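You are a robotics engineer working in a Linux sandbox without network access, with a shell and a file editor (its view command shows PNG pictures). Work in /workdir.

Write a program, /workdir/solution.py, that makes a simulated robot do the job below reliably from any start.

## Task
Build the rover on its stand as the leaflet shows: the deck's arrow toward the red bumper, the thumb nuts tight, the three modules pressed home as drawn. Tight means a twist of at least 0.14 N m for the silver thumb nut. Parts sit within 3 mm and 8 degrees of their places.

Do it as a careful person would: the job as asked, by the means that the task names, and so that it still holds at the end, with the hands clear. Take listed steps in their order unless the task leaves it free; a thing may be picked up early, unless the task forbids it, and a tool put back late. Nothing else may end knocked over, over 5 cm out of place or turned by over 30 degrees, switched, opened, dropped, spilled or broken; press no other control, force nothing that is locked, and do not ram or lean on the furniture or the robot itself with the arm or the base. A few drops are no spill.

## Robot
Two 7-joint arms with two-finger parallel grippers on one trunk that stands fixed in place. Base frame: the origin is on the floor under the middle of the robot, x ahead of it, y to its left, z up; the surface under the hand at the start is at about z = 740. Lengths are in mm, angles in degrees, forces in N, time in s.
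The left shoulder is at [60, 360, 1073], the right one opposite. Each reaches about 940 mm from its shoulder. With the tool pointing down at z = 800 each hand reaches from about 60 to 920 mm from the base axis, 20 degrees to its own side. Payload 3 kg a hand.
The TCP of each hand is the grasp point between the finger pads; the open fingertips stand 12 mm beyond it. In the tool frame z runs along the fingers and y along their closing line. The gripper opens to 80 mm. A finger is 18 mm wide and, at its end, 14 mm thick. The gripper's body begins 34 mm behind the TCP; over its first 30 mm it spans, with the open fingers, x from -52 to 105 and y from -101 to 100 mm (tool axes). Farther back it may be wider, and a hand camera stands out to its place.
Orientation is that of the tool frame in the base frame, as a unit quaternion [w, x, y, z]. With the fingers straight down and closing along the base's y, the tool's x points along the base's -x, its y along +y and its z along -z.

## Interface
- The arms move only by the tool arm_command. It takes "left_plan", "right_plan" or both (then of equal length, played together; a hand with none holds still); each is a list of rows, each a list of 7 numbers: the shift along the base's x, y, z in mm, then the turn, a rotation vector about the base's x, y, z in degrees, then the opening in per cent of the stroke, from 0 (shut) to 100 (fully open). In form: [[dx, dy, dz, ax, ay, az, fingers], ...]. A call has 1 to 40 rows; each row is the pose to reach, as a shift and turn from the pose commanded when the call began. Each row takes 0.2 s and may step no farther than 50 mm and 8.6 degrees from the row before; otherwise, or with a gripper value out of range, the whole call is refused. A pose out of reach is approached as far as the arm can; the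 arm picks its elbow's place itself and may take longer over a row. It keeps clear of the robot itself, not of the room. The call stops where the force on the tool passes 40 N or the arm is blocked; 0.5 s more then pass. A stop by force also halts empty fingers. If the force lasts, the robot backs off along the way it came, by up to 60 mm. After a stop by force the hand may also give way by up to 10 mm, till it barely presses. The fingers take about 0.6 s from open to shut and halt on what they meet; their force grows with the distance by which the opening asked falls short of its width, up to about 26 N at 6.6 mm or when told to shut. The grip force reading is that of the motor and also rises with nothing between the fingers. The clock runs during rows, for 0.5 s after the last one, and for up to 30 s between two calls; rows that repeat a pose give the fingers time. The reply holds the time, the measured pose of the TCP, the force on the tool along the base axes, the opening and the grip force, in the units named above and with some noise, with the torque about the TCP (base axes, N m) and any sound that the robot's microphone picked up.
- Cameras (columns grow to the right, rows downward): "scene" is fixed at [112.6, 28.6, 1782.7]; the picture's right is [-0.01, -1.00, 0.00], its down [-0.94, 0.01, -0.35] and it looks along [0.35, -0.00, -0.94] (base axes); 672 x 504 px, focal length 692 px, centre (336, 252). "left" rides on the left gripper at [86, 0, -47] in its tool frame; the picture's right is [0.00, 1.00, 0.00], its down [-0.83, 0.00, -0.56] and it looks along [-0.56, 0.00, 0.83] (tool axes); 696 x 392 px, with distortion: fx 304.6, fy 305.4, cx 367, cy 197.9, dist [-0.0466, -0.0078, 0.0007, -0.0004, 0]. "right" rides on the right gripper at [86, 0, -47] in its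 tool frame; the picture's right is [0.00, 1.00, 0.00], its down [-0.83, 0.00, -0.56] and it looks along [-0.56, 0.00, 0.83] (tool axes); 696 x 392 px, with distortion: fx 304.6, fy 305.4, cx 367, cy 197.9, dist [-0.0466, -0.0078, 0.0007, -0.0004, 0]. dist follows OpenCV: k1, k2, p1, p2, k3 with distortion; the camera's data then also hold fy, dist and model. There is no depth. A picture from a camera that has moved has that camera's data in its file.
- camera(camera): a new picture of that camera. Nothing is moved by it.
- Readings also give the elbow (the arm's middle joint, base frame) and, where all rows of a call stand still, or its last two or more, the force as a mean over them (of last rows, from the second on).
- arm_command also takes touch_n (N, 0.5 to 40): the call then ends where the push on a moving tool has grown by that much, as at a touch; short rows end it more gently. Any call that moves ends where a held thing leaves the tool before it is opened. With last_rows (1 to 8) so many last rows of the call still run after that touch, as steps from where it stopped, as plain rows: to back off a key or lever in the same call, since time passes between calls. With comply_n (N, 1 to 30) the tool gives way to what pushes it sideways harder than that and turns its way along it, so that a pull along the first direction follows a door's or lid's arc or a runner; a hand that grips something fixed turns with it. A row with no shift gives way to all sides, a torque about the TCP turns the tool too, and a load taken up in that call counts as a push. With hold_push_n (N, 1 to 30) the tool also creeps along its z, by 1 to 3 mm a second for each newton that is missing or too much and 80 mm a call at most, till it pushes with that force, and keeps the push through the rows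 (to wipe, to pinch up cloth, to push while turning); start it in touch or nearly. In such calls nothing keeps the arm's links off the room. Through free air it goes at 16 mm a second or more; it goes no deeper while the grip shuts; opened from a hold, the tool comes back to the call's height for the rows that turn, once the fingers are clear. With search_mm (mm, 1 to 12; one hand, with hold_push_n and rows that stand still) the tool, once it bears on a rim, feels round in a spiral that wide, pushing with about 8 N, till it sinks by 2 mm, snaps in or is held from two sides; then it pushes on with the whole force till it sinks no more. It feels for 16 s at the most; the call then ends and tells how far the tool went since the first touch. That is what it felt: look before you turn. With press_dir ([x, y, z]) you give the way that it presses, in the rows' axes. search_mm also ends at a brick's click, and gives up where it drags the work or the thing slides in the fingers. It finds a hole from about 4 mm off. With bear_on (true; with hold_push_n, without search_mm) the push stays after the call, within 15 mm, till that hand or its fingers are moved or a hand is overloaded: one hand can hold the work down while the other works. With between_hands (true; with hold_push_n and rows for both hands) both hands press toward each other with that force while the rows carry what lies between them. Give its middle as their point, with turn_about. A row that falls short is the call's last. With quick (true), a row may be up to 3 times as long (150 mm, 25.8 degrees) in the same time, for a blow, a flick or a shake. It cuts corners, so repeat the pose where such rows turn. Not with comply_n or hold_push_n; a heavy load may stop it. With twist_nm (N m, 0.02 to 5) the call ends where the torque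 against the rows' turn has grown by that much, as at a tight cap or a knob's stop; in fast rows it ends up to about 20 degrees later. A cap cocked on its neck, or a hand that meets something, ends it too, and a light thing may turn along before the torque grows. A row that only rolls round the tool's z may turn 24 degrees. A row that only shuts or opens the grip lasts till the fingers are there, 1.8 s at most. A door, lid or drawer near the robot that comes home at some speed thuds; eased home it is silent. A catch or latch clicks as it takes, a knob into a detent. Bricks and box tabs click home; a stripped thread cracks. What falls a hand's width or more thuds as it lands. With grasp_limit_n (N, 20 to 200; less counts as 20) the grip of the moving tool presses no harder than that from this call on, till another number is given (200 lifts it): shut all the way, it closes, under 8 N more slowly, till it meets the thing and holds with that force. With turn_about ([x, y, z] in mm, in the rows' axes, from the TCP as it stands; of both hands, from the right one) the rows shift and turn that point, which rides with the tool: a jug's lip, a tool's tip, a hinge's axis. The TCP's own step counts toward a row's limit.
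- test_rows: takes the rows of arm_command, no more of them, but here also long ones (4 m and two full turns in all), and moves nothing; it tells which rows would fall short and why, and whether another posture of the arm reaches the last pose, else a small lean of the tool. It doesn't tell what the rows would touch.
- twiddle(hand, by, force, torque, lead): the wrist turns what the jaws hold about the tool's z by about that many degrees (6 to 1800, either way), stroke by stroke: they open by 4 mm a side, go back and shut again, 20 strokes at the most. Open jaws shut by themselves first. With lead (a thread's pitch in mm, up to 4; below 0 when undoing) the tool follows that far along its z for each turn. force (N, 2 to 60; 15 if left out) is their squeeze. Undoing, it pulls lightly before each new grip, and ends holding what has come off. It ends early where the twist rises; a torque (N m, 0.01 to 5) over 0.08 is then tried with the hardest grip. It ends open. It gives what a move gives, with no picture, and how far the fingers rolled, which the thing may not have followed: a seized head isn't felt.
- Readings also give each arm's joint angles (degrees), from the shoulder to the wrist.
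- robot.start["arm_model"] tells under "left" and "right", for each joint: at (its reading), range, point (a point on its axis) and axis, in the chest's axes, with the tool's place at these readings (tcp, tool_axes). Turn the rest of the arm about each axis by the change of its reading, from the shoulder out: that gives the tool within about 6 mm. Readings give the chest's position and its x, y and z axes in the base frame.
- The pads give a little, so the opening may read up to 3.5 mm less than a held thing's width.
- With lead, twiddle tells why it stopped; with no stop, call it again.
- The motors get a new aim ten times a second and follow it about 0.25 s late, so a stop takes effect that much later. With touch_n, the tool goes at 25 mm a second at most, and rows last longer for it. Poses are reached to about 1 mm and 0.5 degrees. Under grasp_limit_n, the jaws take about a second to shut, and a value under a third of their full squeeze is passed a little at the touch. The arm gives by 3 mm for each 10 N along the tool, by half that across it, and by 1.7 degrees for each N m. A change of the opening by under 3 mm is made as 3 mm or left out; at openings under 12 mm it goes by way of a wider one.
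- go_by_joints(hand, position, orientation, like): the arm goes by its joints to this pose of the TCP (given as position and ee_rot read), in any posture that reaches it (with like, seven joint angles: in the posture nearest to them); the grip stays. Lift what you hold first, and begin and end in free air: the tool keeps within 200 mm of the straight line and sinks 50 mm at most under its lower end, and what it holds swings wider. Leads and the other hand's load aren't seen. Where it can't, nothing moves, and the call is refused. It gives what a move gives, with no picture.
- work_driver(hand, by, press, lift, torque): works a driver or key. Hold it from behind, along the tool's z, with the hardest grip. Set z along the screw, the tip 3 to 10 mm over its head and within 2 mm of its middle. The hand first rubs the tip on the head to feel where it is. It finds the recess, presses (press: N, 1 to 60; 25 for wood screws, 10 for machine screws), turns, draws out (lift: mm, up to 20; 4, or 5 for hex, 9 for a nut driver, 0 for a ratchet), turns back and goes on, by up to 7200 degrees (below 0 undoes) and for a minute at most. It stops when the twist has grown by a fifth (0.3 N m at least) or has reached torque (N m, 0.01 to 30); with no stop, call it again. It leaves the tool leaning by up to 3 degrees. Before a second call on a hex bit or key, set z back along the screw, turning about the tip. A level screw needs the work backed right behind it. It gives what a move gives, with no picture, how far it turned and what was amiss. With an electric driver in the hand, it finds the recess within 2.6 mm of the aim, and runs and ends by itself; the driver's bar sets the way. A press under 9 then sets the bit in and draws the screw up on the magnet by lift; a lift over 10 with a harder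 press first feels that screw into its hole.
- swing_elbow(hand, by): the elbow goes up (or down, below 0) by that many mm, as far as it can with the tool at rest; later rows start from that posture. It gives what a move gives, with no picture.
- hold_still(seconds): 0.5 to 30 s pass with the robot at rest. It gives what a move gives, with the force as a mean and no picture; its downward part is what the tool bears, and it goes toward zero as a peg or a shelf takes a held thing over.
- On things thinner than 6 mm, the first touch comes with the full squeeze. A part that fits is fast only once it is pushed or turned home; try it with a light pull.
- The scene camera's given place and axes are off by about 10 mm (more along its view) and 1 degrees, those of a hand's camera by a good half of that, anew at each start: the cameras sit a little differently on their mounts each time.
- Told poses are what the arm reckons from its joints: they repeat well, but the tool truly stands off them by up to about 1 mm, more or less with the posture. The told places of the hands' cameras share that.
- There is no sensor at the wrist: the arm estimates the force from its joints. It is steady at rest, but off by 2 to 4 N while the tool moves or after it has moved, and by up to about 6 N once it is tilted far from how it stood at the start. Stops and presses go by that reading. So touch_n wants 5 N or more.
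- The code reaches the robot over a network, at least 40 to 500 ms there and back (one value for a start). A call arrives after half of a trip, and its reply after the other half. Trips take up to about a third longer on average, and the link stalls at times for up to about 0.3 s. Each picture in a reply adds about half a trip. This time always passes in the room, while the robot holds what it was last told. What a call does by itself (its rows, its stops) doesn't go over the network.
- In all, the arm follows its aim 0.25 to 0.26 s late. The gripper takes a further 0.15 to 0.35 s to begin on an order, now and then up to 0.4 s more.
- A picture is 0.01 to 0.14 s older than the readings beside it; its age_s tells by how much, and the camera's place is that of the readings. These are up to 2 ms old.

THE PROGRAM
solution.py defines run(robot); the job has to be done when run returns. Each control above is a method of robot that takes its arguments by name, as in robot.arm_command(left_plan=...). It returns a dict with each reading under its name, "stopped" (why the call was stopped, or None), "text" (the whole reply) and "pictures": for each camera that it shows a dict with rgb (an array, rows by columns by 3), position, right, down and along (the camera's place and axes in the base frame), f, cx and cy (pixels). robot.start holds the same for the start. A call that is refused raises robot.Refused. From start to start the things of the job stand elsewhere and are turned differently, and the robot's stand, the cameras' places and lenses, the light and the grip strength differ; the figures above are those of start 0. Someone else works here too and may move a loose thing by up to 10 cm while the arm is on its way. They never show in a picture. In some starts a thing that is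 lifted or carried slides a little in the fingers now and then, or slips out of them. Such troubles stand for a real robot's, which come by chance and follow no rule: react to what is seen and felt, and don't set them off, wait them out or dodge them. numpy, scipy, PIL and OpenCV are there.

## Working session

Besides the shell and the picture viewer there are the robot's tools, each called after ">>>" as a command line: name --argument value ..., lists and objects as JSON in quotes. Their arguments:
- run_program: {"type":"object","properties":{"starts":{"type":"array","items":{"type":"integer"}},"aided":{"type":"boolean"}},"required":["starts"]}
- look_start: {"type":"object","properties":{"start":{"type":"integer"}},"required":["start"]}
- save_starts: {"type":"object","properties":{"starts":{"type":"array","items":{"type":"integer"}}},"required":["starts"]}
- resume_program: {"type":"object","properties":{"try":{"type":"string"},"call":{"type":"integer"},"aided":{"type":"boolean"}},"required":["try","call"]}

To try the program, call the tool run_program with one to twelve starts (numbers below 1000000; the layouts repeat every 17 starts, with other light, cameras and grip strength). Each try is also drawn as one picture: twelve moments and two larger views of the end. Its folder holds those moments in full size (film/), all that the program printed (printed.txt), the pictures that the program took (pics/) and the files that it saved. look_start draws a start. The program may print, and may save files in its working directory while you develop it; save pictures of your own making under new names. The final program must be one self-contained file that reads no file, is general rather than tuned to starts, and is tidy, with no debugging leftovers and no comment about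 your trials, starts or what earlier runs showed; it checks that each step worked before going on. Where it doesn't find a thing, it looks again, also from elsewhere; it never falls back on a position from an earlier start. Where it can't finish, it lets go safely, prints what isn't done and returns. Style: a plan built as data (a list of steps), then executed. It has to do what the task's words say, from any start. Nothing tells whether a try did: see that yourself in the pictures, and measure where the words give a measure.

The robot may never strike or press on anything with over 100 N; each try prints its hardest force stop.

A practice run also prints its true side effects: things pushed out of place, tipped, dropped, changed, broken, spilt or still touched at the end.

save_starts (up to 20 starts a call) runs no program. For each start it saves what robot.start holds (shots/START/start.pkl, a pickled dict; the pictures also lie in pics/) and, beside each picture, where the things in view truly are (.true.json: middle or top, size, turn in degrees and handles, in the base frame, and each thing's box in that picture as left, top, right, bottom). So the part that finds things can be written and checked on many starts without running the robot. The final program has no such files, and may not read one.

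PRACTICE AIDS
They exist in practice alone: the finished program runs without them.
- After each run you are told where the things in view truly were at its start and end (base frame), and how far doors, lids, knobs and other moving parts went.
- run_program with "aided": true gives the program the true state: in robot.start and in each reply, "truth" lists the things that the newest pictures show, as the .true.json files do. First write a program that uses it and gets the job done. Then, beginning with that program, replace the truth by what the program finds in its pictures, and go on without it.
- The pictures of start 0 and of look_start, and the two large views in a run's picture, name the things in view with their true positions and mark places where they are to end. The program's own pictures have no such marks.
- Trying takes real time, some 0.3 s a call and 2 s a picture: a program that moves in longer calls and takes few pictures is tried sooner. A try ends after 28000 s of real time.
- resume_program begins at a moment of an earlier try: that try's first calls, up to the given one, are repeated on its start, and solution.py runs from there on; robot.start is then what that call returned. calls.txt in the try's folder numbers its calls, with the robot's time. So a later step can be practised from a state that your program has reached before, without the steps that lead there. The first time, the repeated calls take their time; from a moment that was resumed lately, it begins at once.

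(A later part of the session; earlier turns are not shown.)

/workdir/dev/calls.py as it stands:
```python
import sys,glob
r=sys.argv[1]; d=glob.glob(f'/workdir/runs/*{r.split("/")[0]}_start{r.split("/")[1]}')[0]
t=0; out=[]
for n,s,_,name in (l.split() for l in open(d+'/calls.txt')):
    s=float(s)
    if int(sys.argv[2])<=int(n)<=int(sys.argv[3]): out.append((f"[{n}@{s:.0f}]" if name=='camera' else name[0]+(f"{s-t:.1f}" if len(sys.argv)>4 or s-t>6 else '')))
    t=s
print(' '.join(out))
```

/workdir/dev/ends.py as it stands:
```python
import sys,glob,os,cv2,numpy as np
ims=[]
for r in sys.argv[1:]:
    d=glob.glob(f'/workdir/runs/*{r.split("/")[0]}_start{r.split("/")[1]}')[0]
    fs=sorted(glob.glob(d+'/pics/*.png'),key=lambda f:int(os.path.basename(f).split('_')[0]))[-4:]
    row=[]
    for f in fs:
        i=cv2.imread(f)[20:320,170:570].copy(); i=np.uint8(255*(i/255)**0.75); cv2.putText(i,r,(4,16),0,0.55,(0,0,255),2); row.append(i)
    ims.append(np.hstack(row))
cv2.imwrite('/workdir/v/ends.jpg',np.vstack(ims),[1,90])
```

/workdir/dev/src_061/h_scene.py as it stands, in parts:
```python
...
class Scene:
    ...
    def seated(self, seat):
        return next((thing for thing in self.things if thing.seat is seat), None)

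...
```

>>> run_program --starts '[1190,1191,1192,1193,1196,1197,1198,1200,1201,1203,1204,1206]'

```text
start 1190: the program ran to its end; ended at 1861 s after 1239 calls; force stops 0; side effects: none; picture: runs/061_start1190/film.png
truly, at the start (base frame, mm): wheel drive middle [543.0, 297.0, 768.0], turned -74.0 degrees; wheel drive middle [451.0, 284.0, 768.0], turned -122.0 degrees; wheel drive middle [660.0, 140.0, 763.0], turned -35.0 degrees; wheel drive middle [426.0, 183.0, 768.0], turned 38.0 degrees; rover battery middle [467.0, 25.0, 757.0], turned -18.0 degrees; deck spacer middle [371.0, -132.0, 760.0], turned -82.0 degrees; deck spacer middle [627.0, -137.0, 760.0], turned -90.0 degrees; deck spacer middle [478.0, -243.0, 760.0], turned -12.0 degrees; deck spacer middle [693.0, -419.0, 752.0], turned 33.0 degrees; rover deck middle [578.0, -323.0, 781.0], turned -90.0 degrees; silver thumb nut middle [352.0, 108.0, 750.0], turned 91.0 degrees; silver thumb nut middle [405.0, -285.0, 754.0], turned -3.0 degrees; silver thumb nut middle [427.0, -137.0, 754.0], turned -80.0 degrees; silver thumb nut middle [500.0, -105.0, 754.0], turned 88.0 degrees; motor driver middle [493.0, -294.0, 757.0], turned 30.0 degrees; rover controller middle [483.0, -177.0, 754.0], turned -7.0 degrees
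truly, at the end (base frame, mm): wheel drive middle [592.0, -152.0, 793.0], turned 90.0 degrees; wheel drive middle [524.0, -152.0, 793.0], turned -90.0 degrees; wheel drive middle [524.0, 16.0, 793.0], turned -90.0 degrees; wheel drive middle [591.0, 16.0, 793.0], turned 90.0 degrees; rover battery middle [558.0, -68.0, 793.0], turned 90.0 degrees; deck spacer middle [522.0, -28.0, 794.0], turned -47.0 degrees; deck spacer middle [593.0, -28.0, 794.0], turned -15.0 degrees; deck spacer middle [522.0, -108.0, 794.0], turned -69.0 degrees; rover deck middle [558.0, -69.0, 827.0], turned -90.0 degrees; silver thumb nut middle [522.0, -108.0, 815.0], turned -179.0 degrees; silver thumb nut middle [522.0, -28.0, 815.0], turned 100.0 degrees; silver thumb nut middle [594.0, -28.0, 815.0], turned -73.0 degrees; silver thumb nut middle [594.0, -108.0, 815.0], turned -126.0 degrees; motor driver middle [558.0, 10.0, 821.0], turned -90.0 degrees; rover controller middle [559.0, -149.0, 817.0], turned -90.0 degrees; range sensor middle [558.0, -70.0, 857.0], turned -90.0 degrees
check the rover: the motor driver isn't seen in its place
check the rover: the motor driver isn't seen in its place
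Not done: check the rover

start 1191: the program ran to its end; ended at 1802 s after 1099 calls; force stops 0; side effects: none; picture: runs/061_start1191/film.png
truly, at the start (base frame, mm): wheel drive middle [355.0, 272.0, 781.0], turned -90.0 degrees; wheel drive middle [301.0, 444.0, 768.0], turned 50.0 degrees; wheel drive middle [402.0, 384.0, 768.0], turned 32.0 degrees; wheel drive middle [538.0, 383.0, 768.0], turned 176.0 degrees; rover battery middle [369.0, 139.0, 757.0], turned -163.0 degrees; deck spacer middle [273.0, -15.0, 760.0], turned 30.0 degrees; deck spacer middle [404.0, -242.0, 760.0], turned -59.0 degrees; deck spacer middle [400.0, -100.0, 760.0], turned -116.0 degrees; deck spacer middle [393.0, -296.0, 760.0], turned 68.0 degrees; rover deck middle [478.0, -173.0, 781.0], turned -90.0 degrees; silver thumb nut middle [291.0, -69.0, 754.0], turned 15.0 degrees; silver thumb nut middle [257.0, 83.0, 750.0], turned 58.0 degrees; silver thumb nut middle [255.0, 201.0, 748.0], turned 147.0 degrees; silver thumb nut middle [255.0, -233.0, 748.0], turned -149.0 degrees; motor driver middle [334.0, -143.0, 758.0], turned -79.0 degrees; rover controller middle [331.0, -7.0, 754.0], turned -24.0 degrees
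truly, at the end (base frame, mm): wheel drive middle [492.0, 165.0, 793.0], turned 90.0 degrees; wheel drive middle [423.0, -2.0, 793.0], turned -90.0 degrees; wheel drive middle [424.0, 166.0, 793.0], turned -90.0 degrees; wheel drive middle [491.0, -3.0, 793.0], turned 90.0 degrees; rover deck middle [457.0, 82.0, 827.0], turned -90.0 degrees; silver thumb nut middle [494.0, 122.0, 815.0], turned -100.0 degrees; silver thumb nut middle [422.0, 122.0, 815.0], turned -70.0 degrees; silver thumb nut middle [493.0, 42.0, 815.0], turned 118.0 degrees; silver thumb nut middle [421.0, 42.0, 815.0], turned -121.0 degrees; motor driver middle [458.0, 160.0, 821.0], turned -90.0 degrees; rover controller middle [457.0, 2.0, 818.0], turned -90.0 degrees; range sensor middle [457.0, 81.0, 856.0], turned -89.0 degrees
The rover is built.

start 1192: the program ran to its end; ended at 1868 s after 1264 calls; force stops 0; side effects: none; picture: runs/061_start1192/film.png
truly, at the start (base frame, mm): wheel drive middle [288.0, 222.0, 768.0], turned 58.0 degrees; wheel drive middle [422.0, 310.0, 768.0], turned -11.0 degrees; wheel drive middle [352.0, 413.0, 767.0], turned 21.0 degrees; wheel drive middle [547.0, 230.0, 763.0], turned -90.0 degrees; rover battery middle [294.0, 56.0, 757.0], turned 133.0 degrees; deck spacer middle [271.0, -66.0, 760.0], turned -24.0 degrees; deck spacer middle [377.0, -111.0, 760.0], turned 9.0 degrees; deck spacer middle [581.0, -32.0, 752.0], turned -119.0 degrees; deck spacer middle [384.0, -13.0, 760.0], turned -157.0 degrees; rover deck middle [478.0, -223.0, 781.0], turned -90.0 degrees; silver thumb nut middle [535.0, 22.0, 754.0], turned -54.0 degrees; silver thumb nut middle [251.0, 137.0, 750.0], turned 97.0 degrees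; silver thumb nut middle [256.0, -140.0, 750.0], turned 95.0 degrees; silver thumb nut middle [300.0, -231.0, 754.0], turned -26.0 degrees; motor driver middle [411.0, -369.0, 750.0], turned 116.0 degrees; rover controller middle [365.0, -218.0, 755.0], turned -144.0 degrees
truly, at the end (base frame, mm): wheel drive middle [424.0, -53.0, 793.0], turned -90.0 degrees; wheel drive middle [424.0, 115.0, 793.0], turned -90.0 degrees; wheel drive middle [492.0, 116.0, 793.0], turned 90.0 degrees; wheel drive middle [491.0, -52.0, 793.0], turned 90.0 degrees; rover deck middle [458.0, 32.0, 827.0], turned -90.0 degrees; silver thumb nut middle [494.0, -8.0, 815.0], turned -126.0 degrees; silver thumb nut middle [422.0, -8.0, 815.0], turned 40.0 degrees; silver thumb nut middle [422.0, 72.0, 815.0], turned 128.0 degrees; silver thumb nut middle [494.0, 72.0, 815.0], turned -113.0 degrees; motor driver middle [458.0, 110.0, 820.0], turned -90.0 degrees; rover controller middle [459.0, -48.0, 818.0], turned -90.0 degrees; range sensor middle [458.0, 30.0, 856.0], turned -90.0 degrees
place the motor driver: the motor driver doesn't sit in its place
The rover is built.

start 1193: the program ran to its end; ended at 2158 s after 1421 calls; force stops 0; side effects: none; picture: runs/061_start1193/film.png
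truly, at the start (base frame, mm): wheel drive middle [555.0, 222.0, 781.0], turned -91.0 degrees; wheel drive middle [536.0, 398.0, 768.0], turned -26.0 degrees; wheel drive middle [617.0, 204.0, 773.0], turned 145.0 degrees; wheel drive middle [650.0, 357.0, 768.0], turned -161.0 degrees; rover battery middle [749.0, 265.0, 757.0], turned 57.0 degrees; deck spacer middle [468.0, 168.0, 760.0], turned -83.0 degrees; deck spacer middle [531.0, -244.0, 760.0], turned 66.0 degrees; deck spacer middle [546.0, -298.0, 760.0], turned 132.0 degrees; deck spacer middle [756.0, -20.0, 746.0], turned -84.0 degrees; rover deck middle [678.0, -223.0, 781.0], turned -90.0 degrees; silver thumb nut middle [594.0, 5.0, 754.0], turned -16.0 degrees; silver thumb nut middle [555.0, -2.0, 754.0], turned -9.0 degrees; silver thumb nut middle [451.0, -309.0, 750.0], turned -88.0 degrees; silver thumb nut middle [465.0, 92.0, 754.0], turned 42.0 degrees; motor driver middle [740.0, -85.0, 758.0], turned 109.0 degrees; rover controller middle [536.0, -413.0, 746.0], turned 118.0 degrees
truly, at the end (base frame, mm): wheel drive middle [692.0, 116.0, 793.0], turned 90.0 degrees; wheel drive middle [625.0, 117.0, 793.0], turned -90.0 degrees; wheel drive middle [625.0, -51.0, 793.0], turned -90.0 degrees; wheel drive middle [692.0, -52.0, 793.0], turned 90.0 degrees; rover battery middle [658.0, 32.0, 792.0], turned 90.0 degrees; deck spacer middle [694.0, 72.0, 794.0], turned -90.0 degrees; deck spacer middle [694.0, -7.0, 794.0], turned 18.0 degrees; deck spacer middle [622.0, 73.0, 794.0], turned -90.0 degrees; rover deck middle [659.0, 33.0, 827.0], turned -90.0 degrees; silver thumb nut middle [694.0, 72.0, 815.0], turned 74.0 degrees; silver thumb nut middle [622.0, 72.0, 815.0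], turned -118.0 degrees; silver thumb nut middle [622.0, -8.0, 815.0], turned -133.0 degrees; silver thumb nut middle [694.0, -8.0, 815.0], turned -88.0 degrees; motor driver middle [659.0, 111.0, 820.0], turned -90.0 degrees; rover controller middle [659.0, -47.0, 817.0], turned -90.0 degrees; range sensor middle [659.0, 32.0, 857.0], turned -90.0 degrees
place the motor driver: the motor driver isn't where it was
place the range sensor: the range sensor lies otherwise than it seemed
The rover is built.

start 1196: the program ran to its end; ended at 1699 s after 1110 calls; force stops 0; side effects: none; picture: runs/061_start1196/film.png
truly, at the start (base frame, mm): wheel drive middle [630.0, 253.0, 768.0], turned -165.0 degrees; wheel drive middle [564.0, 158.0, 781.0], turned -43.0 degrees; wheel drive middle [681.0, 173.0, 760.0], turned -90.0 degrees; wheel drive middle [432.0, 336.0, 768.0], turned 102.0 degrees; rover battery middle [421.0, 64.0, 757.0], turned 137.0 degrees; deck spacer middle [364.0, 285.0, 760.0], turned 81.0 degrees; deck spacer middle [473.0, -150.0, 760.0], turned 11.0 degrees; deck spacer middle [666.0, -142.0, 752.0], turned 21.0 degrees; deck spacer middle [512.0, -249.0, 760.0], turned 163.0 degrees; rover deck middle [578.0, -273.0, 781.0], turned -90.0 degrees; silver thumb nut middle [356.0, 143.0, 749.0], turned 116.0 degrees; silver thumb nut middle [377.0, -399.0, 754.0], turned -107.0 degrees; silver thumb nut middle [651.0, -15.0, 748.0], turned -87.0 degrees; silver thumb nut middle [374.0, -87.0, 754.0], turned 52.0 degrees; motor driver middle [463.0, -240.0, 762.0], turned -90.0 degrees; rover controller middle [653.0, -79.0, 746.0], turned 175.0 degrees
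truly, at the end (base frame, mm): wheel drive middle [524.0, 66.0, 793.0], turned -90.0 degrees; wheel drive middle [592.0, 66.0, 793.0], turned 90.0 degrees; wheel drive middle [592.0, -102.0, 793.0], turned 90.0 degrees; wheel drive middle [524.0, -101.0, 793.0], turned -90.0 degrees; rover battery middle [558.0, -18.0, 792.0], turned -90.0 degrees; deck spacer middle [522.0, -58.0, 794.0], turned 152.0 degrees; deck spacer middle [594.0, 23.0, 794.0], turned -114.0 degrees; deck spacer middle [594.0, -57.0, 794.0], turned 108.0 degrees; deck spacer middle [522.0, 22.0, 794.0], turned 90.0 degrees; rover deck middle [558.0, -17.0, 827.0], turned -90.0 degrees; silver thumb nut middle [522.0, 22.0, 815.0], turned 13.0 degrees; silver thumb nut middle [522.0, -58.0, 815.0], turned 95.0 degrees; silver thumb nut middle [594.0, 22.0, 815.0], turned -109.0 degrees; silver thumb nut middle [594.0, -58.0, 815.0], turned -52.0 degrees; motor driver middle [558.0, 60.0, 821.0], turned -90.0 degrees; rover controller middle [559.0, -97.0, 817.0], turned -90.0 degrees
The rover is built.

start 1197: the program ran to its end; ended at 1967 s after 1275 calls; force stops 0; side effects: none; picture: runs/061_start1197/film.png
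truly, at the start (base frame, mm): wheel drive middle [555.0, 222.0, 781.0], turned -90.0 degrees; wheel drive middle [679.0, 395.0, 768.0], turned -109.0 degrees; wheel drive middle [756.0, 198.0, 763.0], turned -88.0 degrees; wheel drive middle [484.0, 349.0, 768.0], turned 90.0 degrees; rover battery middle [484.0, 154.0, 757.0], turned 96.0 degrees; deck spacer middle [488.0, -124.0, 760.0], turned 168.0 degrees; deck spacer middle [762.0, -34.0, 752.0], turned 128.0 degrees; deck spacer middle [601.0, -145.0, 760.0], turned -83.0 degrees; deck spacer middle [728.0, -57.0, 760.0], turned 93.0 degrees; rover deck middle [678.0, -223.0, 781.0], turned -90.0 degrees; silver thumb nut middle [476.0, -70.0, 754.0], turned -63.0 degrees; silver thumb nut middle [481.0, 9.0, 754.0], turned -170.0 degrees; silver thumb nut middle [715.0, 7.0, 754.0], turned -66.0 degrees; silver thumb nut middle [473.0, -270.0, 754.0], turned 151.0 degrees; motor driver middle [574.0, -90.0, 758.0], turned -160.0 degrees; rover controller middle [596.0, -250.0, 754.0], turned -179.0 degrees
truly, at the end (base frame, mm): wheel drive middle [691.0, 117.0, 793.0], turned 90.0 degrees; wheel drive middle [692.0, -51.0, 793.0], turned 91.0 degrees; wheel drive middle [625.0, -52.0, 793.0], turned -90.0 degrees; wheel drive middle [623.0, 116.0, 793.0], turned -90.0 degrees; rover battery middle [658.0, 32.0, 792.0], turned 90.0 degrees; deck spacer middle [622.0, -8.0, 794.0], turned -63.0 degrees; deck spacer middle [622.0, 72.0, 794.0], turned -75.0 degrees; rover deck middle [658.0, 32.0, 827.0], turned -90.0 degrees; silver thumb nut middle [622.0, 72.0, 815.0], turned -161.0 degrees; silver thumb nut middle [694.0, 73.0, 815.0], turned -65.0 degrees; silver thumb nut middle [694.0,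 -7.0, 815.0], turned -75.0 degrees; silver thumb nut middle [622.0, -8.0, 815.0], turned 106.0 degrees; motor driver middle [658.0, 110.0, 821.0], turned -90.0 degrees; rover controller middle [658.0, -48.0, 817.0], turned -90.0 degrees; range sensor middle [658.0, 31.0, 856.0], turned -90.0 degrees
place the rear left thumb nut: the right hand didn't get all the way (stopped in row 5 (right hand): the held thing left the tool; the commanded pose is now the measured one)
The rover is built.

start 1198: the program ran to its end; ended at 2336 s after 1141 calls; force stops 0; side effects: none; picture: runs/061_start1198/film.png
truly, at the start (base frame, mm): wheel drive middle [357.0, 211.0, 768.0], turned -12.0 degrees; wheel drive middle [367.0, 274.0, 768.0], turned -90.0 degrees; wheel drive middle [475.0, 160.0, 773.0], turned 115.0 degrees; wheel drive middle [587.0, 215.0, 768.0], turned 174.0 degrees; rover battery middle [334.0, 58.0, 757.0], turned -33.0 degrees; deck spacer middle [335.0, -268.0, 760.0], turned -162.0 degrees; deck spacer middle [585.0, -154.0, 760.0], turned -8.0 degrees; deck spacer middle [448.0, -319.0, 760.0], turned -92.0 degrees; deck spacer middle [443.0, -185.0, 760.0], turned 148.0 degrees; rover deck middle [528.0, -273.0, 781.0], turned -90.0 degrees; silver thumb nut middle [351.0, -150.0, 754.0], turned -3.0 degrees; silver thumb nut middle [375.0, -13.0, 754.0], turned 26.0 degrees; silver thumb nut middle [321.0, -321.0, 754.0], turned 53.0 degrees; silver thumb nut middle [322.0, -213.0, 754.0], turned -122.0 degrees; motor driver middle [377.0, -311.0, 757.0], turned -172.0 degrees; rover controller middle [602.0, -94.0, 752.0], turned 107.0 degrees
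truly, at the end (base frame, mm): wheel drive middle [474.0, 66.0, 793.0], turned -90.0 degrees; wheel drive middle [541.0, -103.0, 793.0], turned 90.0 degrees; wheel drive middle [474.0, -103.0, 793.0], turned -90.0 degrees; wheel drive middle [542.0, 66.0, 793.0], turned 90.0 degrees; rover deck middle [507.0, -19.0, 827.0], turned -90.0 degrees; silver thumb nut middle [544.0, 22.0, 815.0], turned 12.0 degrees; silver thumb nut middle [472.0, -58.0, 815.0], turned 118.0 degrees; silver thumb nut middle [472.0, 22.0, 815.0], turned 146.0 degrees; silver thumb nut middle [544.0, -58.0, 815.0], turned -172.0 degrees; motor driver middle [507.0, 59.0, 820.0], turned -90.0 degrees; rover controller middle [508.0, -99.0, 817.0], turned -89.0 degrees; range sensor middle [507.0, -20.0, 856.0], turned -90.0 degrees
place the rear left thumb nut: the thumb nut isn't where it was
The rover is built.

start 1200: the program ran to its end; ended at 1779 s after 1215 calls; force stops 0; side effects: none; picture: runs/061_start1200/film.png
truly, at the start (base frame, mm): wheel drive middle [379.0, 148.0, 768.0], turned 77.0 degrees; wheel drive middle [687.0, 156.0, 765.0], turned -62.0 degrees; wheel drive middle [558.0, 133.0, 768.0], turned -110.0 degrees; wheel drive middle [647.0, 323.0, 763.0], turned -74.0 degrees; rover battery middle [446.0, 12.0, 757.0], turned -78.0 degrees; deck spacer middle [373.0, 42.0, 760.0], turned -154.0 degrees; deck spacer middle [634.0, -114.0, 760.0], turned 69.0 degrees; deck spacer middle [501.0, -202.0, 760.0], turned -169.0 degrees; deck spacer middle [736.0, -298.0, 752.0], turned 60.0 degrees; rover deck middle [578.0, -273.0, 781.0], turned -90.0 degrees; silver thumb nut middle [351.0, -21.0, 750.0], turned 69.0 degrees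; silver thumb nut middle [405.0, -301.0, 754.0], turned 150.0 degrees; silver thumb nut middle [355.0, -143.0, 748.0], turned -67.0 degrees; silver thumb nut middle [418.0, -86.0, 754.0], turned 146.0 degrees; motor driver middle [495.0, -452.0, 750.0], turned -18.0 degrees; rover controller middle [507.0, -271.0, 754.0], turned 168.0 degrees
truly, at the end (base frame, mm): wheel drive middle [592.0, -102.0, 793.0], turned 90.0 degrees; wheel drive middle [524.0, -103.0, 793.0], turned -90.0 degrees; wheel drive middle [592.0, 66.0, 793.0], turned 90.0 degrees; wheel drive middle [524.0, 65.0, 793.0], turned -90.0 degrees; rover battery middle [557.0, -19.0, 792.0], turned 90.0 degrees; deck spacer middle [522.0, 21.0, 794.0], turned 178.0 degrees; deck spacer middle [522.0, -59.0, 794.0], turned 164.0 degrees; rover deck middle [558.0, -19.0, 827.0], turned -90.0 degrees; silver thumb nut middle [522.0, -59.0, 815.0], turned 168.0 degrees; silver thumb nut middle [522.0, 21.0, 815.0], turned 18.0 degrees; silver thumb nut middle [594.0, -58.0, 815.0], turned -100.0 degrees; silver thumb nut middle [594.0, 22.0, 815.0], turned 161.0 degrees; motor driver middle [558.0, 59.0, 821.0], turned -90.0 degrees; rover controller middle [559.0, -99.0, 817.0], turned -90.0 degrees; range sensor middle [558.0, -21.0, 856.0], turned -90.0 degrees
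place the battery: the battery lies otherwise than it seemed
The rover is built.

start 1201: the program ran to its end; ended at 1757 s after 1027 calls; force stops 0; side effects: none; picture: runs/061_start1201/film.png
truly, at the start (base frame, mm): wheel drive middle [358.0, 218.0, 768.0], turned -163.0 degrees; wheel drive middle [589.0, 241.0, 765.0], turned 111.0 degrees; wheel drive middle [492.0, 279.0, 768.0], turned 32.0 degrees; wheel drive middle [546.0, 374.0, 768.0], turned -134.0 degrees; rover battery middle [400.0, 139.0, 757.0], turned 125.0 degrees; deck spacer middle [305.0, -50.0, 752.0], turned -60.0 degrees; deck spacer middle [592.0, -28.0, 760.0], turned -99.0 degrees; deck spacer middle [480.0, -368.0, 752.0], turned 103.0 degrees; deck spacer middle [385.0, -304.0, 760.0], turned -165.0 degrees; rover deck middle [528.0, -223.0, 781.0], turned -90.0 degrees; silver thumb nut middle [348.0, -201.0, 754.0], turned 148.0 degrees; silver thumb nut middle [317.0, 8.0, 754.0], turned 30.0 degrees; silver thumb nut middle [316.0, 85.0, 754.0], turned 29.0 degrees; silver thumb nut middle [349.0, -277.0, 754.0], turned 130.0 degrees; motor driver middle [617.0, -223.0, 750.0], turned -65.0 degrees; rover controller middle [395.0, -394.0, 746.0], turned 36.0 degrees
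truly, at the end (base frame, mm): wheel drive middle [542.0, -52.0, 793.0], turned 90.0 degrees; wheel drive middle [542.0, 116.0, 793.0], turned 90.0 degrees; wheel drive middle [474.0, 116.0, 793.0], turned -90.0 degrees; wheel drive middle [474.0, -52.0, 793.0], turned -90.0 degrees; deck spacer middle [471.0, -8.0, 794.0], turned -135.0 degrees; deck spacer middle [471.0, 72.0, 794.0], turned -58.0 degrees; rover deck middle [508.0, 32.0, 827.0], turned -90.0 degrees; silver thumb nut middle [472.0, 72.0, 815.0], turned 36.0 degrees; silver thumb nut middle [544.0, 72.0, 815.0], turned 45.0 degrees; silver thumb nut middle [544.0, -8.0, 815.0], turned -84.0 degrees; silver thumb nut middle [472.0, -8.0, 815.0], turned -101.0 degrees; motor driver middle [508.0, 110.0, 820.0], turned -90.0 degrees; rover controller middle [509.0, -48.0, 817.0], turned -90.0 degrees; range sensor middle [508.0, 30.0, 856.0], turned -90.0 degrees
place the rear left wheel drive: the left hand didn't get all the way (stopped in row 4 (left hand): the held thing left the tool; the commanded pose is now the measured one)
The rover is built.

start 1203: the program ran to its end; ended at 1929 s after 1186 calls; force stops 0; side effects: none; picture: runs/061_start1203/film.png
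truly, at the start (base frame, mm): wheel drive middle [586.0, 91.0, 765.0], turned 79.0 degrees; wheel drive middle [376.0, 195.0, 768.0], turned -119.0 degrees; wheel drive middle [383.0, 86.0, 779.0], turned -132.0 degrees; wheel drive middle [607.0, 197.0, 763.0], turned -84.0 degrees; rover battery middle [333.0, -66.0, 757.0], turned -1.0 degrees; deck spacer middle [318.0, -231.0, 760.0], turned -110.0 degrees; deck spacer middle [625.0, -184.0, 752.0], turned 121.0 degrees; deck spacer middle [435.0, -486.0, 760.0], turned 32.0 degrees; deck spacer middle [385.0, -231.0, 760.0], turned -58.0 degrees; rover deck middle [528.0, -373.0, 781.0], turned -90.0 degrees; silver thumb nut middle [325.0, -143.0, 754.0], turned -155.0 degrees; silver thumb nut middle [351.0, -347.0, 754.0], turned 68.0 degrees; silver thumb nut middle [444.0, -111.0, 754.0], turned -114.0 degrees; silver thumb nut middle [338.0, -471.0, 754.0], turned 86.0 degrees; motor driver middle [627.0, -389.0, 750.0], turned 33.0 degrees; rover controller middle [480.0, -573.0, 746.0], turned -58.0 degrees
truly, at the end (base frame, mm): wheel drive middle [542.0, -35.0, 793.0], turned 90.0 degrees; wheel drive middle [474.0, -203.0, 793.0], turned -90.0 degrees; wheel drive middle [542.0, -203.0, 793.0], turned 90.0 degrees; wheel drive middle [474.0, -35.0, 793.0], turned -90.0 degrees; rover battery middle [507.0, -119.0, 793.0], turned 90.0 degrees; deck spacer middle [472.0, -78.0, 794.0], turned -162.0 degrees; deck spacer middle [472.0, -158.0, 794.0], turned -168.0 degrees; rover deck middle [508.0, -118.0, 827.0], turned -90.0 degrees; silver thumb nut middle [544.0, -78.0, 815.0], turned -163.0 degrees; silver thumb nut middle [472.0, -78.0, 815.0], turned 178.0 degrees; silver thumb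 nut middle [544.0, -158.0, 815.0], turned -11.0 degrees; silver thumb nut middle [472.0, -158.0, 815.0], turned -5.0 degrees; motor driver middle [508.0, -40.0, 820.0], turned -90.0 degrees; rover controller middle [509.0, -198.0, 817.0], turned -90.0 degrees; range sensor middle [508.0, -119.0, 856.0], turned -90.0 degrees
find the kit: the right hand didn't get all the way (no way there)
The rover is built.

start 1204: the program ran to its end; ended at 1844 s after 1113 calls; force stops 0; side effects: none; picture: runs/061_start1204/film.png
truly, at the start (base frame, mm): wheel drive middle [402.0, 200.0, 772.0], turned -10.0 degrees; wheel drive middle [287.0, 41.0, 768.0], turned 133.0 degrees; wheel drive middle [531.0, 225.0, 765.0], turned 75.0 degrees; wheel drive middle [421.0, 350.0, 768.0], turned 101.0 degrees; rover battery middle [280.0, 217.0, 757.0], turned -178.0 degrees; deck spacer middle [324.0, -105.0, 760.0], turned -57.0 degrees; deck spacer middle [582.0, -236.0, 752.0], turned -5.0 degrees; deck spacer middle [563.0, -47.0, 752.0], turned -53.0 degrees; deck spacer middle [463.0, -391.0, 752.0], turned -116.0 degrees; rover deck middle [478.0, -223.0, 781.0], turned -90.0 degrees; silver thumb nut middle [292.0, -165.0, 754.0], turned 108.0 degrees; silver thumb nut middle [539.0, 24.0, 754.0], turned 75.0 degrees; silver thumb nut middle [399.0, 8.0, 754.0], turned -174.0 degrees; silver thumb nut middle [278.0, -277.0, 754.0], turned 126.0 degrees; motor driver middle [351.0, -161.0, 757.0], turned 74.0 degrees; rover controller middle [364.0, -253.0, 758.0], turned -90.0 degrees
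truly, at the end (base frame, mm): wheel drive middle [425.0, 116.0, 793.0], turned -90.0 degrees; wheel drive middle [492.0, 117.0, 793.0], turned 90.0 degrees; wheel drive middle [492.0, -52.0, 793.0], turned 90.0 degrees; wheel drive middle [424.0, -52.0, 793.0], turned -90.0 degrees; rover deck middle [458.0, 32.0, 827.0], turned -90.0 degrees; silver thumb nut middle [422.0, 72.0, 815.0], turned -15.0 degrees; silver thumb nut middle [494.0, 72.0, 815.0], turned 47.0 degrees; silver thumb nut middle [494.0, -8.0, 815.0], turned 11.0 degrees; silver thumb nut middle [422.0, -8.0, 815.0], turned 129.0 degrees; motor driver middle [458.0, 110.0, 820.0], turned -90.0 degrees; rover controller middle [459.0, -48.0, 817.0], turned -90.0 degrees; range sensor middle [458.0, 30.0, 856.0], turned -90.0 degrees
The rover is built.

start 1206: the program ran to its end; ended at 2123 s after 1374 calls; force stops 0; side effects: none; picture: runs/061_start1206/film.png
truly, at the start (base frame, mm): wheel drive middle [539.0, 195.0, 773.0], turned -24.0 degrees; wheel drive middle [421.0, 325.0, 768.0], turned -116.0 degrees; wheel drive middle [571.0, 351.0, 768.0], turned 61.0 degrees; wheel drive middle [650.0, 195.0, 765.0], turned 139.0 degrees; rover battery middle [452.0, 84.0, 757.0], turned -178.0 degrees; deck spacer middle [376.0, 210.0, 760.0], turned 8.0 degrees; deck spacer middle [472.0, -202.0, 760.0], turned -179.0 degrees; deck spacer middle [636.0, -71.0, 760.0], turned -62.0 degrees; deck spacer middle [452.0, -398.0, 760.0], turned 89.0 degrees; rover deck middle [578.0, -273.0, 781.0], turned -90.0 degrees; silver thumb nut middle [495.0, -33.0, 754.0], turned 146.0 degrees; silver thumb nut middle [372.0, 34.0, 754.0], turned 69.0 degrees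; silver thumb nut middle [377.0, -151.0, 754.0], turned 57.0 degrees; silver thumb nut middle [357.0, -369.0, 750.0], turned 154.0 degrees; motor driver middle [537.0, -430.0, 750.0], turned 114.0 degrees; rover controller middle [649.0, -234.0, 746.0], turned 0.0 degrees
truly, at the end (base frame, mm): wheel drive middle [524.0, -102.0, 793.0], turned -90.0 degrees; wheel drive middle [524.0, 66.0, 793.0], turned -90.0 degrees; wheel drive middle [591.0, -102.0, 793.0], turned 90.0 degrees; wheel drive middle [591.0, 66.0, 793.0], turned 90.0 degrees; deck spacer middle [521.0, 23.0, 794.0], turned 150.0 degrees; deck spacer middle [593.0, -57.0, 794.0], turned 163.0 degrees; deck spacer middle [593.0, 22.0, 794.0], turned 172.0 degrees; rover deck middle [558.0, -18.0, 827.0], turned -90.0 degrees; silver thumb nut middle [593.0, 22.0, 815.0], turned 138.0 degrees; silver thumb nut middle [593.0, -58.0, 815.0], turned 33.0 degrees; silver thumb nut middle [521.0, 22.0, 815.0], turned 87.0 degrees; silver thumb nut middle [521.0, -58.0, 815.0], turned 86.0 degrees; motor driver middle [558.0, 60.0, 821.0], turned -90.0 degrees; rover controller middle [559.0, -98.0, 817.0], turned -89.0 degrees; range sensor middle [558.0, -20.0, 856.0], turned -90.0 degrees
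place the front right spacer: the right hand didn't get all the way (stopped (right hand): the held thing left the tool; the commanded pose is now the measured one)
place the rear left thumb nut: the thumb nut isn't where it was
place the range sensor: the right hand didn't get all the way (stopped (right hand): the held thing left the tool; the commanded pose is now the measured one)
place the range sensor: the range sensor didn't come up
The rover is built.
```

```bash
cd /workdir/dev
python ends.py 61/1190 61/1196; python calls.py 61/1190 1150 1300; python calls.py 61/1203 1 100
```

```text
a h [1152@1734] a a a a a a a g a h [1163@1752] a a a a a a a a a a a a a a a a a a a a a g h [1187@1777] g h [1190@1782] a h [1193@1785] g h [1196@1790] g h [1199@1797] g h [1202@1802] g h [1205@1806] h g h [1209@1811] g h [1212@1816] g h [1215@1821] g h [1218@1824] g h [1221@1830] a h [1224@1833] g h [1227@1838] g a h [1231@1846] g h [1234@1851] g h [1237@1855] h g
g g h [4@5] h [6@7] g g h [10@15] g h [13@20] g h [16@24] g h [19@27] g h [22@30] g h [25@35] g h [28@39] g h [31@43] g h [34@47] g h [37@52] g h [40@56] a g g g g g g h [49@70] h [51@72] g g h [55@80] g h [58@84] g h [61@87] g h [64@90] g h [67@94] g h [70@99] g h [73@102] g h [76@106] g h [79@110] g h [82@115] g h [85@120] g g h [89@128] g h [92@132] g h [95@136] g h [98@139] g h
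```

View /workdir/v/ends.jpg

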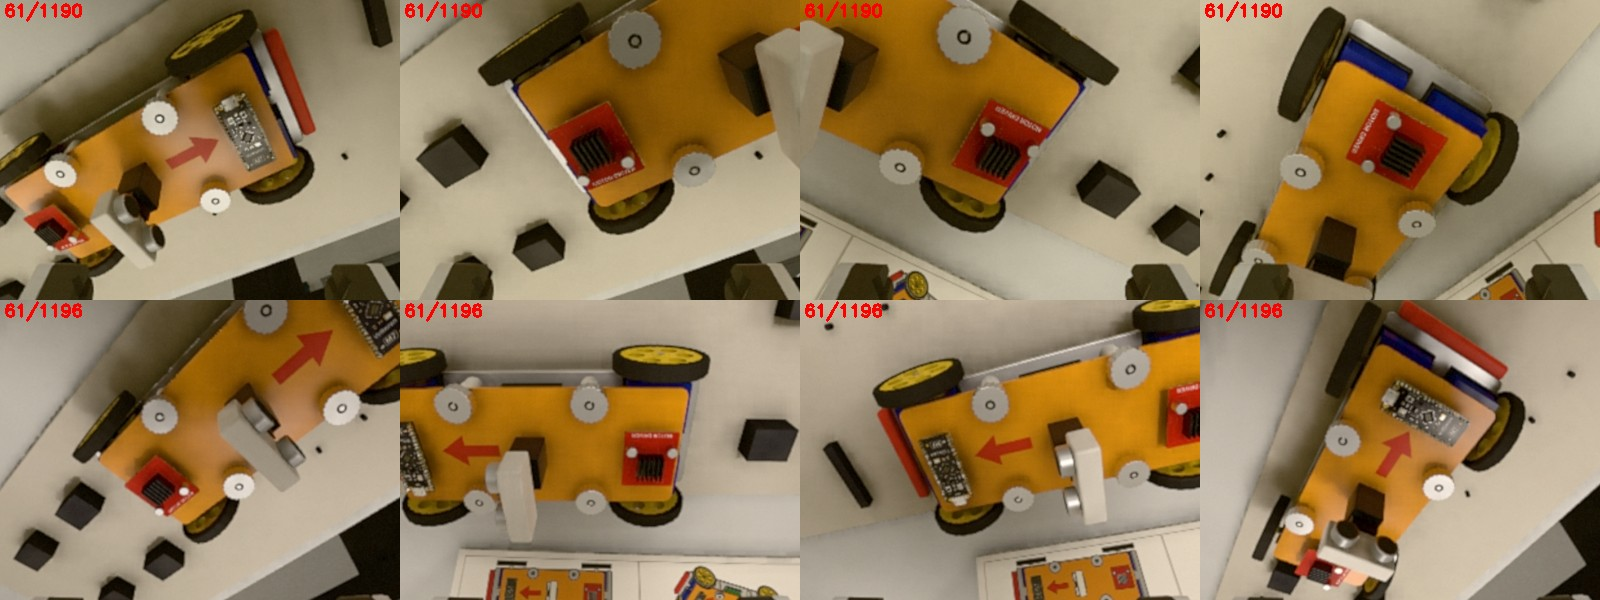

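```bash
cd /workdir; md5sum solution.py; cat dev/src_061/*.py | md5sum; wc solution.py; ls dev/src; cd dev; python lint.py
```

```text
c03497e55aeffa2c1ca4360cc3c74d13  solution.py
c03497e55aeffa2c1ca4360cc3c74d13  -
  2526  16581 133437 solution.py
a_geom.py
b_kit.py
c_view.py
d_fit.py
e_find.py
f_arm.py
g_plan.py
h_scene.py
i_hands.py
j_job.py

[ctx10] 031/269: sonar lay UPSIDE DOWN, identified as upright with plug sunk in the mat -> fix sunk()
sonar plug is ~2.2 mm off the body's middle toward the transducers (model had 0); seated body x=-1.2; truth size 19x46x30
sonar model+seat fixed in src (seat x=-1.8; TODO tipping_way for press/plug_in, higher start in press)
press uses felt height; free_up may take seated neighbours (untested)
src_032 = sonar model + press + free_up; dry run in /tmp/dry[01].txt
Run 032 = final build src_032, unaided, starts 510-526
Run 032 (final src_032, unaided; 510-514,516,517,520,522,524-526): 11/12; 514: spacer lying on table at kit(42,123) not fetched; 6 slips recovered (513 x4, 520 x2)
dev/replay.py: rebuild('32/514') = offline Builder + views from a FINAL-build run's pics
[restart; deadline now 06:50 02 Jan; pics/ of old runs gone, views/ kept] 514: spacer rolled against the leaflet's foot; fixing
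solution.py = DEV build (x_fresh.py; resume 032_start514 @144) until rebuilt
Run 034 = that resume (views + ck with the spacer at the leaflet's foot)
```

```bash
cd /workdir; ls; ls tries 2>/dev/null | tail -5; cat dev/replay.py | head -80
```

```text
__pycache__
dev
pics
runs
shots
solution.py
start0
v
"""rebuild(run) -> Builder calibrated from a final-build run's own pictures; B.v(n, opening) gives a View"""
from lib import *
import json
def rebuild(r):
    d=rundir(r)+'/pics/'; names={int(f.split('_')[0]):f[:-4] for f in os.listdir(d) if f.endswith('.png') and not f.startswith('000')}
    ns=sorted(names); B=restore('31/269',min(int(os.path.basename(f)[2:-4]) for f in glob.glob(rundir('31/269')+'/ck*.pkl') if int(os.path.basename(f)[2:-4])>50))
    def v(n,opening=80):
        arm=[a for a in B.arms if a.side in names[n]][0]; p=json.load(open(d+names[n]+'.json')); p['rgb']=cv2.imread(d+names[n]+'.png')[...,::-1].copy()
        w=View(p,arm.mount,opening).placed(arm.frame,arm.correction); w.n=n; return w
    todo=list(ns)
    for a in B.arms: a.swing=lambda *x:True; a.look=lambda:v(todo.pop(0)); a.correction=np.eye(4)
    def sweep(arm):
        out=[]
        while arm.side in names[todo[0]] and len(out)<12: out.append(v(todo.pop(0)))
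        return out
    B.sweep=sweep; B.find_kit(); B.v,B.ns=v,ns
    return B
def target(v,z=10):
    ray=v.pose[:3,:3]@unit(np.array([0,-0.1,1])); return (v.eye+ray*(z-v.eye[2])/ray[2])[:2].round().astype(int).tolist()
def keep(B,name):
    pickle.dump(([(a.frame,a.correction) for a in B.arms],[([tuple(x) for x in s.solids],s.step,p) for s,p in B.scene.fixed[2:]],[(t.kind.name,t.pose) for t in B.scene.things]),open(f'cache/{name}.pkl','wb'))
```

```bash
cd /workdir; md5sum solution.py; ls runs | tail -14; d=$(ls -d runs/061*1190); echo $d; cat $d/printed.txt; tail -60 $d/calls.txt | cut -c1-160; ls $d/pics | tail -24
```

```text
c03497e55aeffa2c1ca4360cc3c74d13  solution.py
059_start1028
060_start1034
061_start1190
061_start1191
061_start1192
061_start1193
061_start1196
061_start1197
061_start1198
061_start1200
061_start1201
061_start1203
061_start1204
061_start1206
runs/061_start1190
check the rover: the motor driver isn't seen in its place
check the rover: the motor driver isn't seen in its place
Not done: check the rover
1180 1767.3 s arm_command
1181 1768.7 s arm_command
1182 1770.5 s arm_command
1183 1772.0 s arm_command
1184 1773.1 s arm_command
1185 1775.6 s go_by_joints
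1186 1776.7 s hold_still
1187 1776.8 s camera
1188 1780.8 s go_by_joints
1189 1781.9 s hold_still
1190 1782.0 s camera
1191 1783.9 s arm_command
1192 1785.0 s hold_still
1193 1785.2 s camera
1194 1789.0 s go_by_joints
1195 1790.1 s hold_still
1196 1790.2 s camera
1197 1795.7 s go_by_joints
1198 1796.8 s hold_still
1199 1796.9 s camera
1200 1800.7 s go_by_joints
1201 1801.8 s hold_still
1202 1801.9 s camera
1203 1804.6 s go_by_joints
1204 1805.7 s hold_still
1205 1805.8 s camera
1206 1808.4 s hold_still
1207 1809.9 s go_by_joints
1208 1811.0 s hold_still
1209 1811.1 s camera
1210 1815.2 s go_by_joints
1211 1816.3 s hold_still
1212 1816.5 s camera
1213 1820.1 s go_by_joints
1214 1821.2 s hold_still
1215 1821.4 s camera
1216 1822.8 s go_by_joints
1217 1823.9 s hold_still
1218 1824.0 s camera
1219 1828.9 s go_by_joints
1220 1830.0 s hold_still
1221 1830.1 s camera
1222 1832.0 s arm_command
1223 1833.1 s hold_still
1224 1833.2 s camera
1225 1837.0 s go_by_joints
1226 1838.1 s hold_still
1227 1838.2 s camera
1228 1843.3 s go_by_joints
1229 1844.5 s arm_command
1230 1845.5 s hold_still
1231 1845.7 s camera
1232 1849.4 s go_by_joints
1233 1850.5 s hold_still
1234 1850.7 s camera
1235 1853.7 s go_by_joints
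1236 1854.8 s hold_still
1237 1854.9 s camera
1238 1857.5 s hold_still
1239 1860.8 s go_by_joints
845_right.json
845_right.png
860_right.json
860_right.png
874_right.json
874_right.png
880_right.json
880_right.png
949_right.json
949_right.png
953_right.json
953_right.png
966_right.json
966_right.png
972_right.json
972_right.png
975_right.json
975_right.png
978_right.json
978_right.png
981_right.json
981_right.png
998_right.json
998_right.png
```

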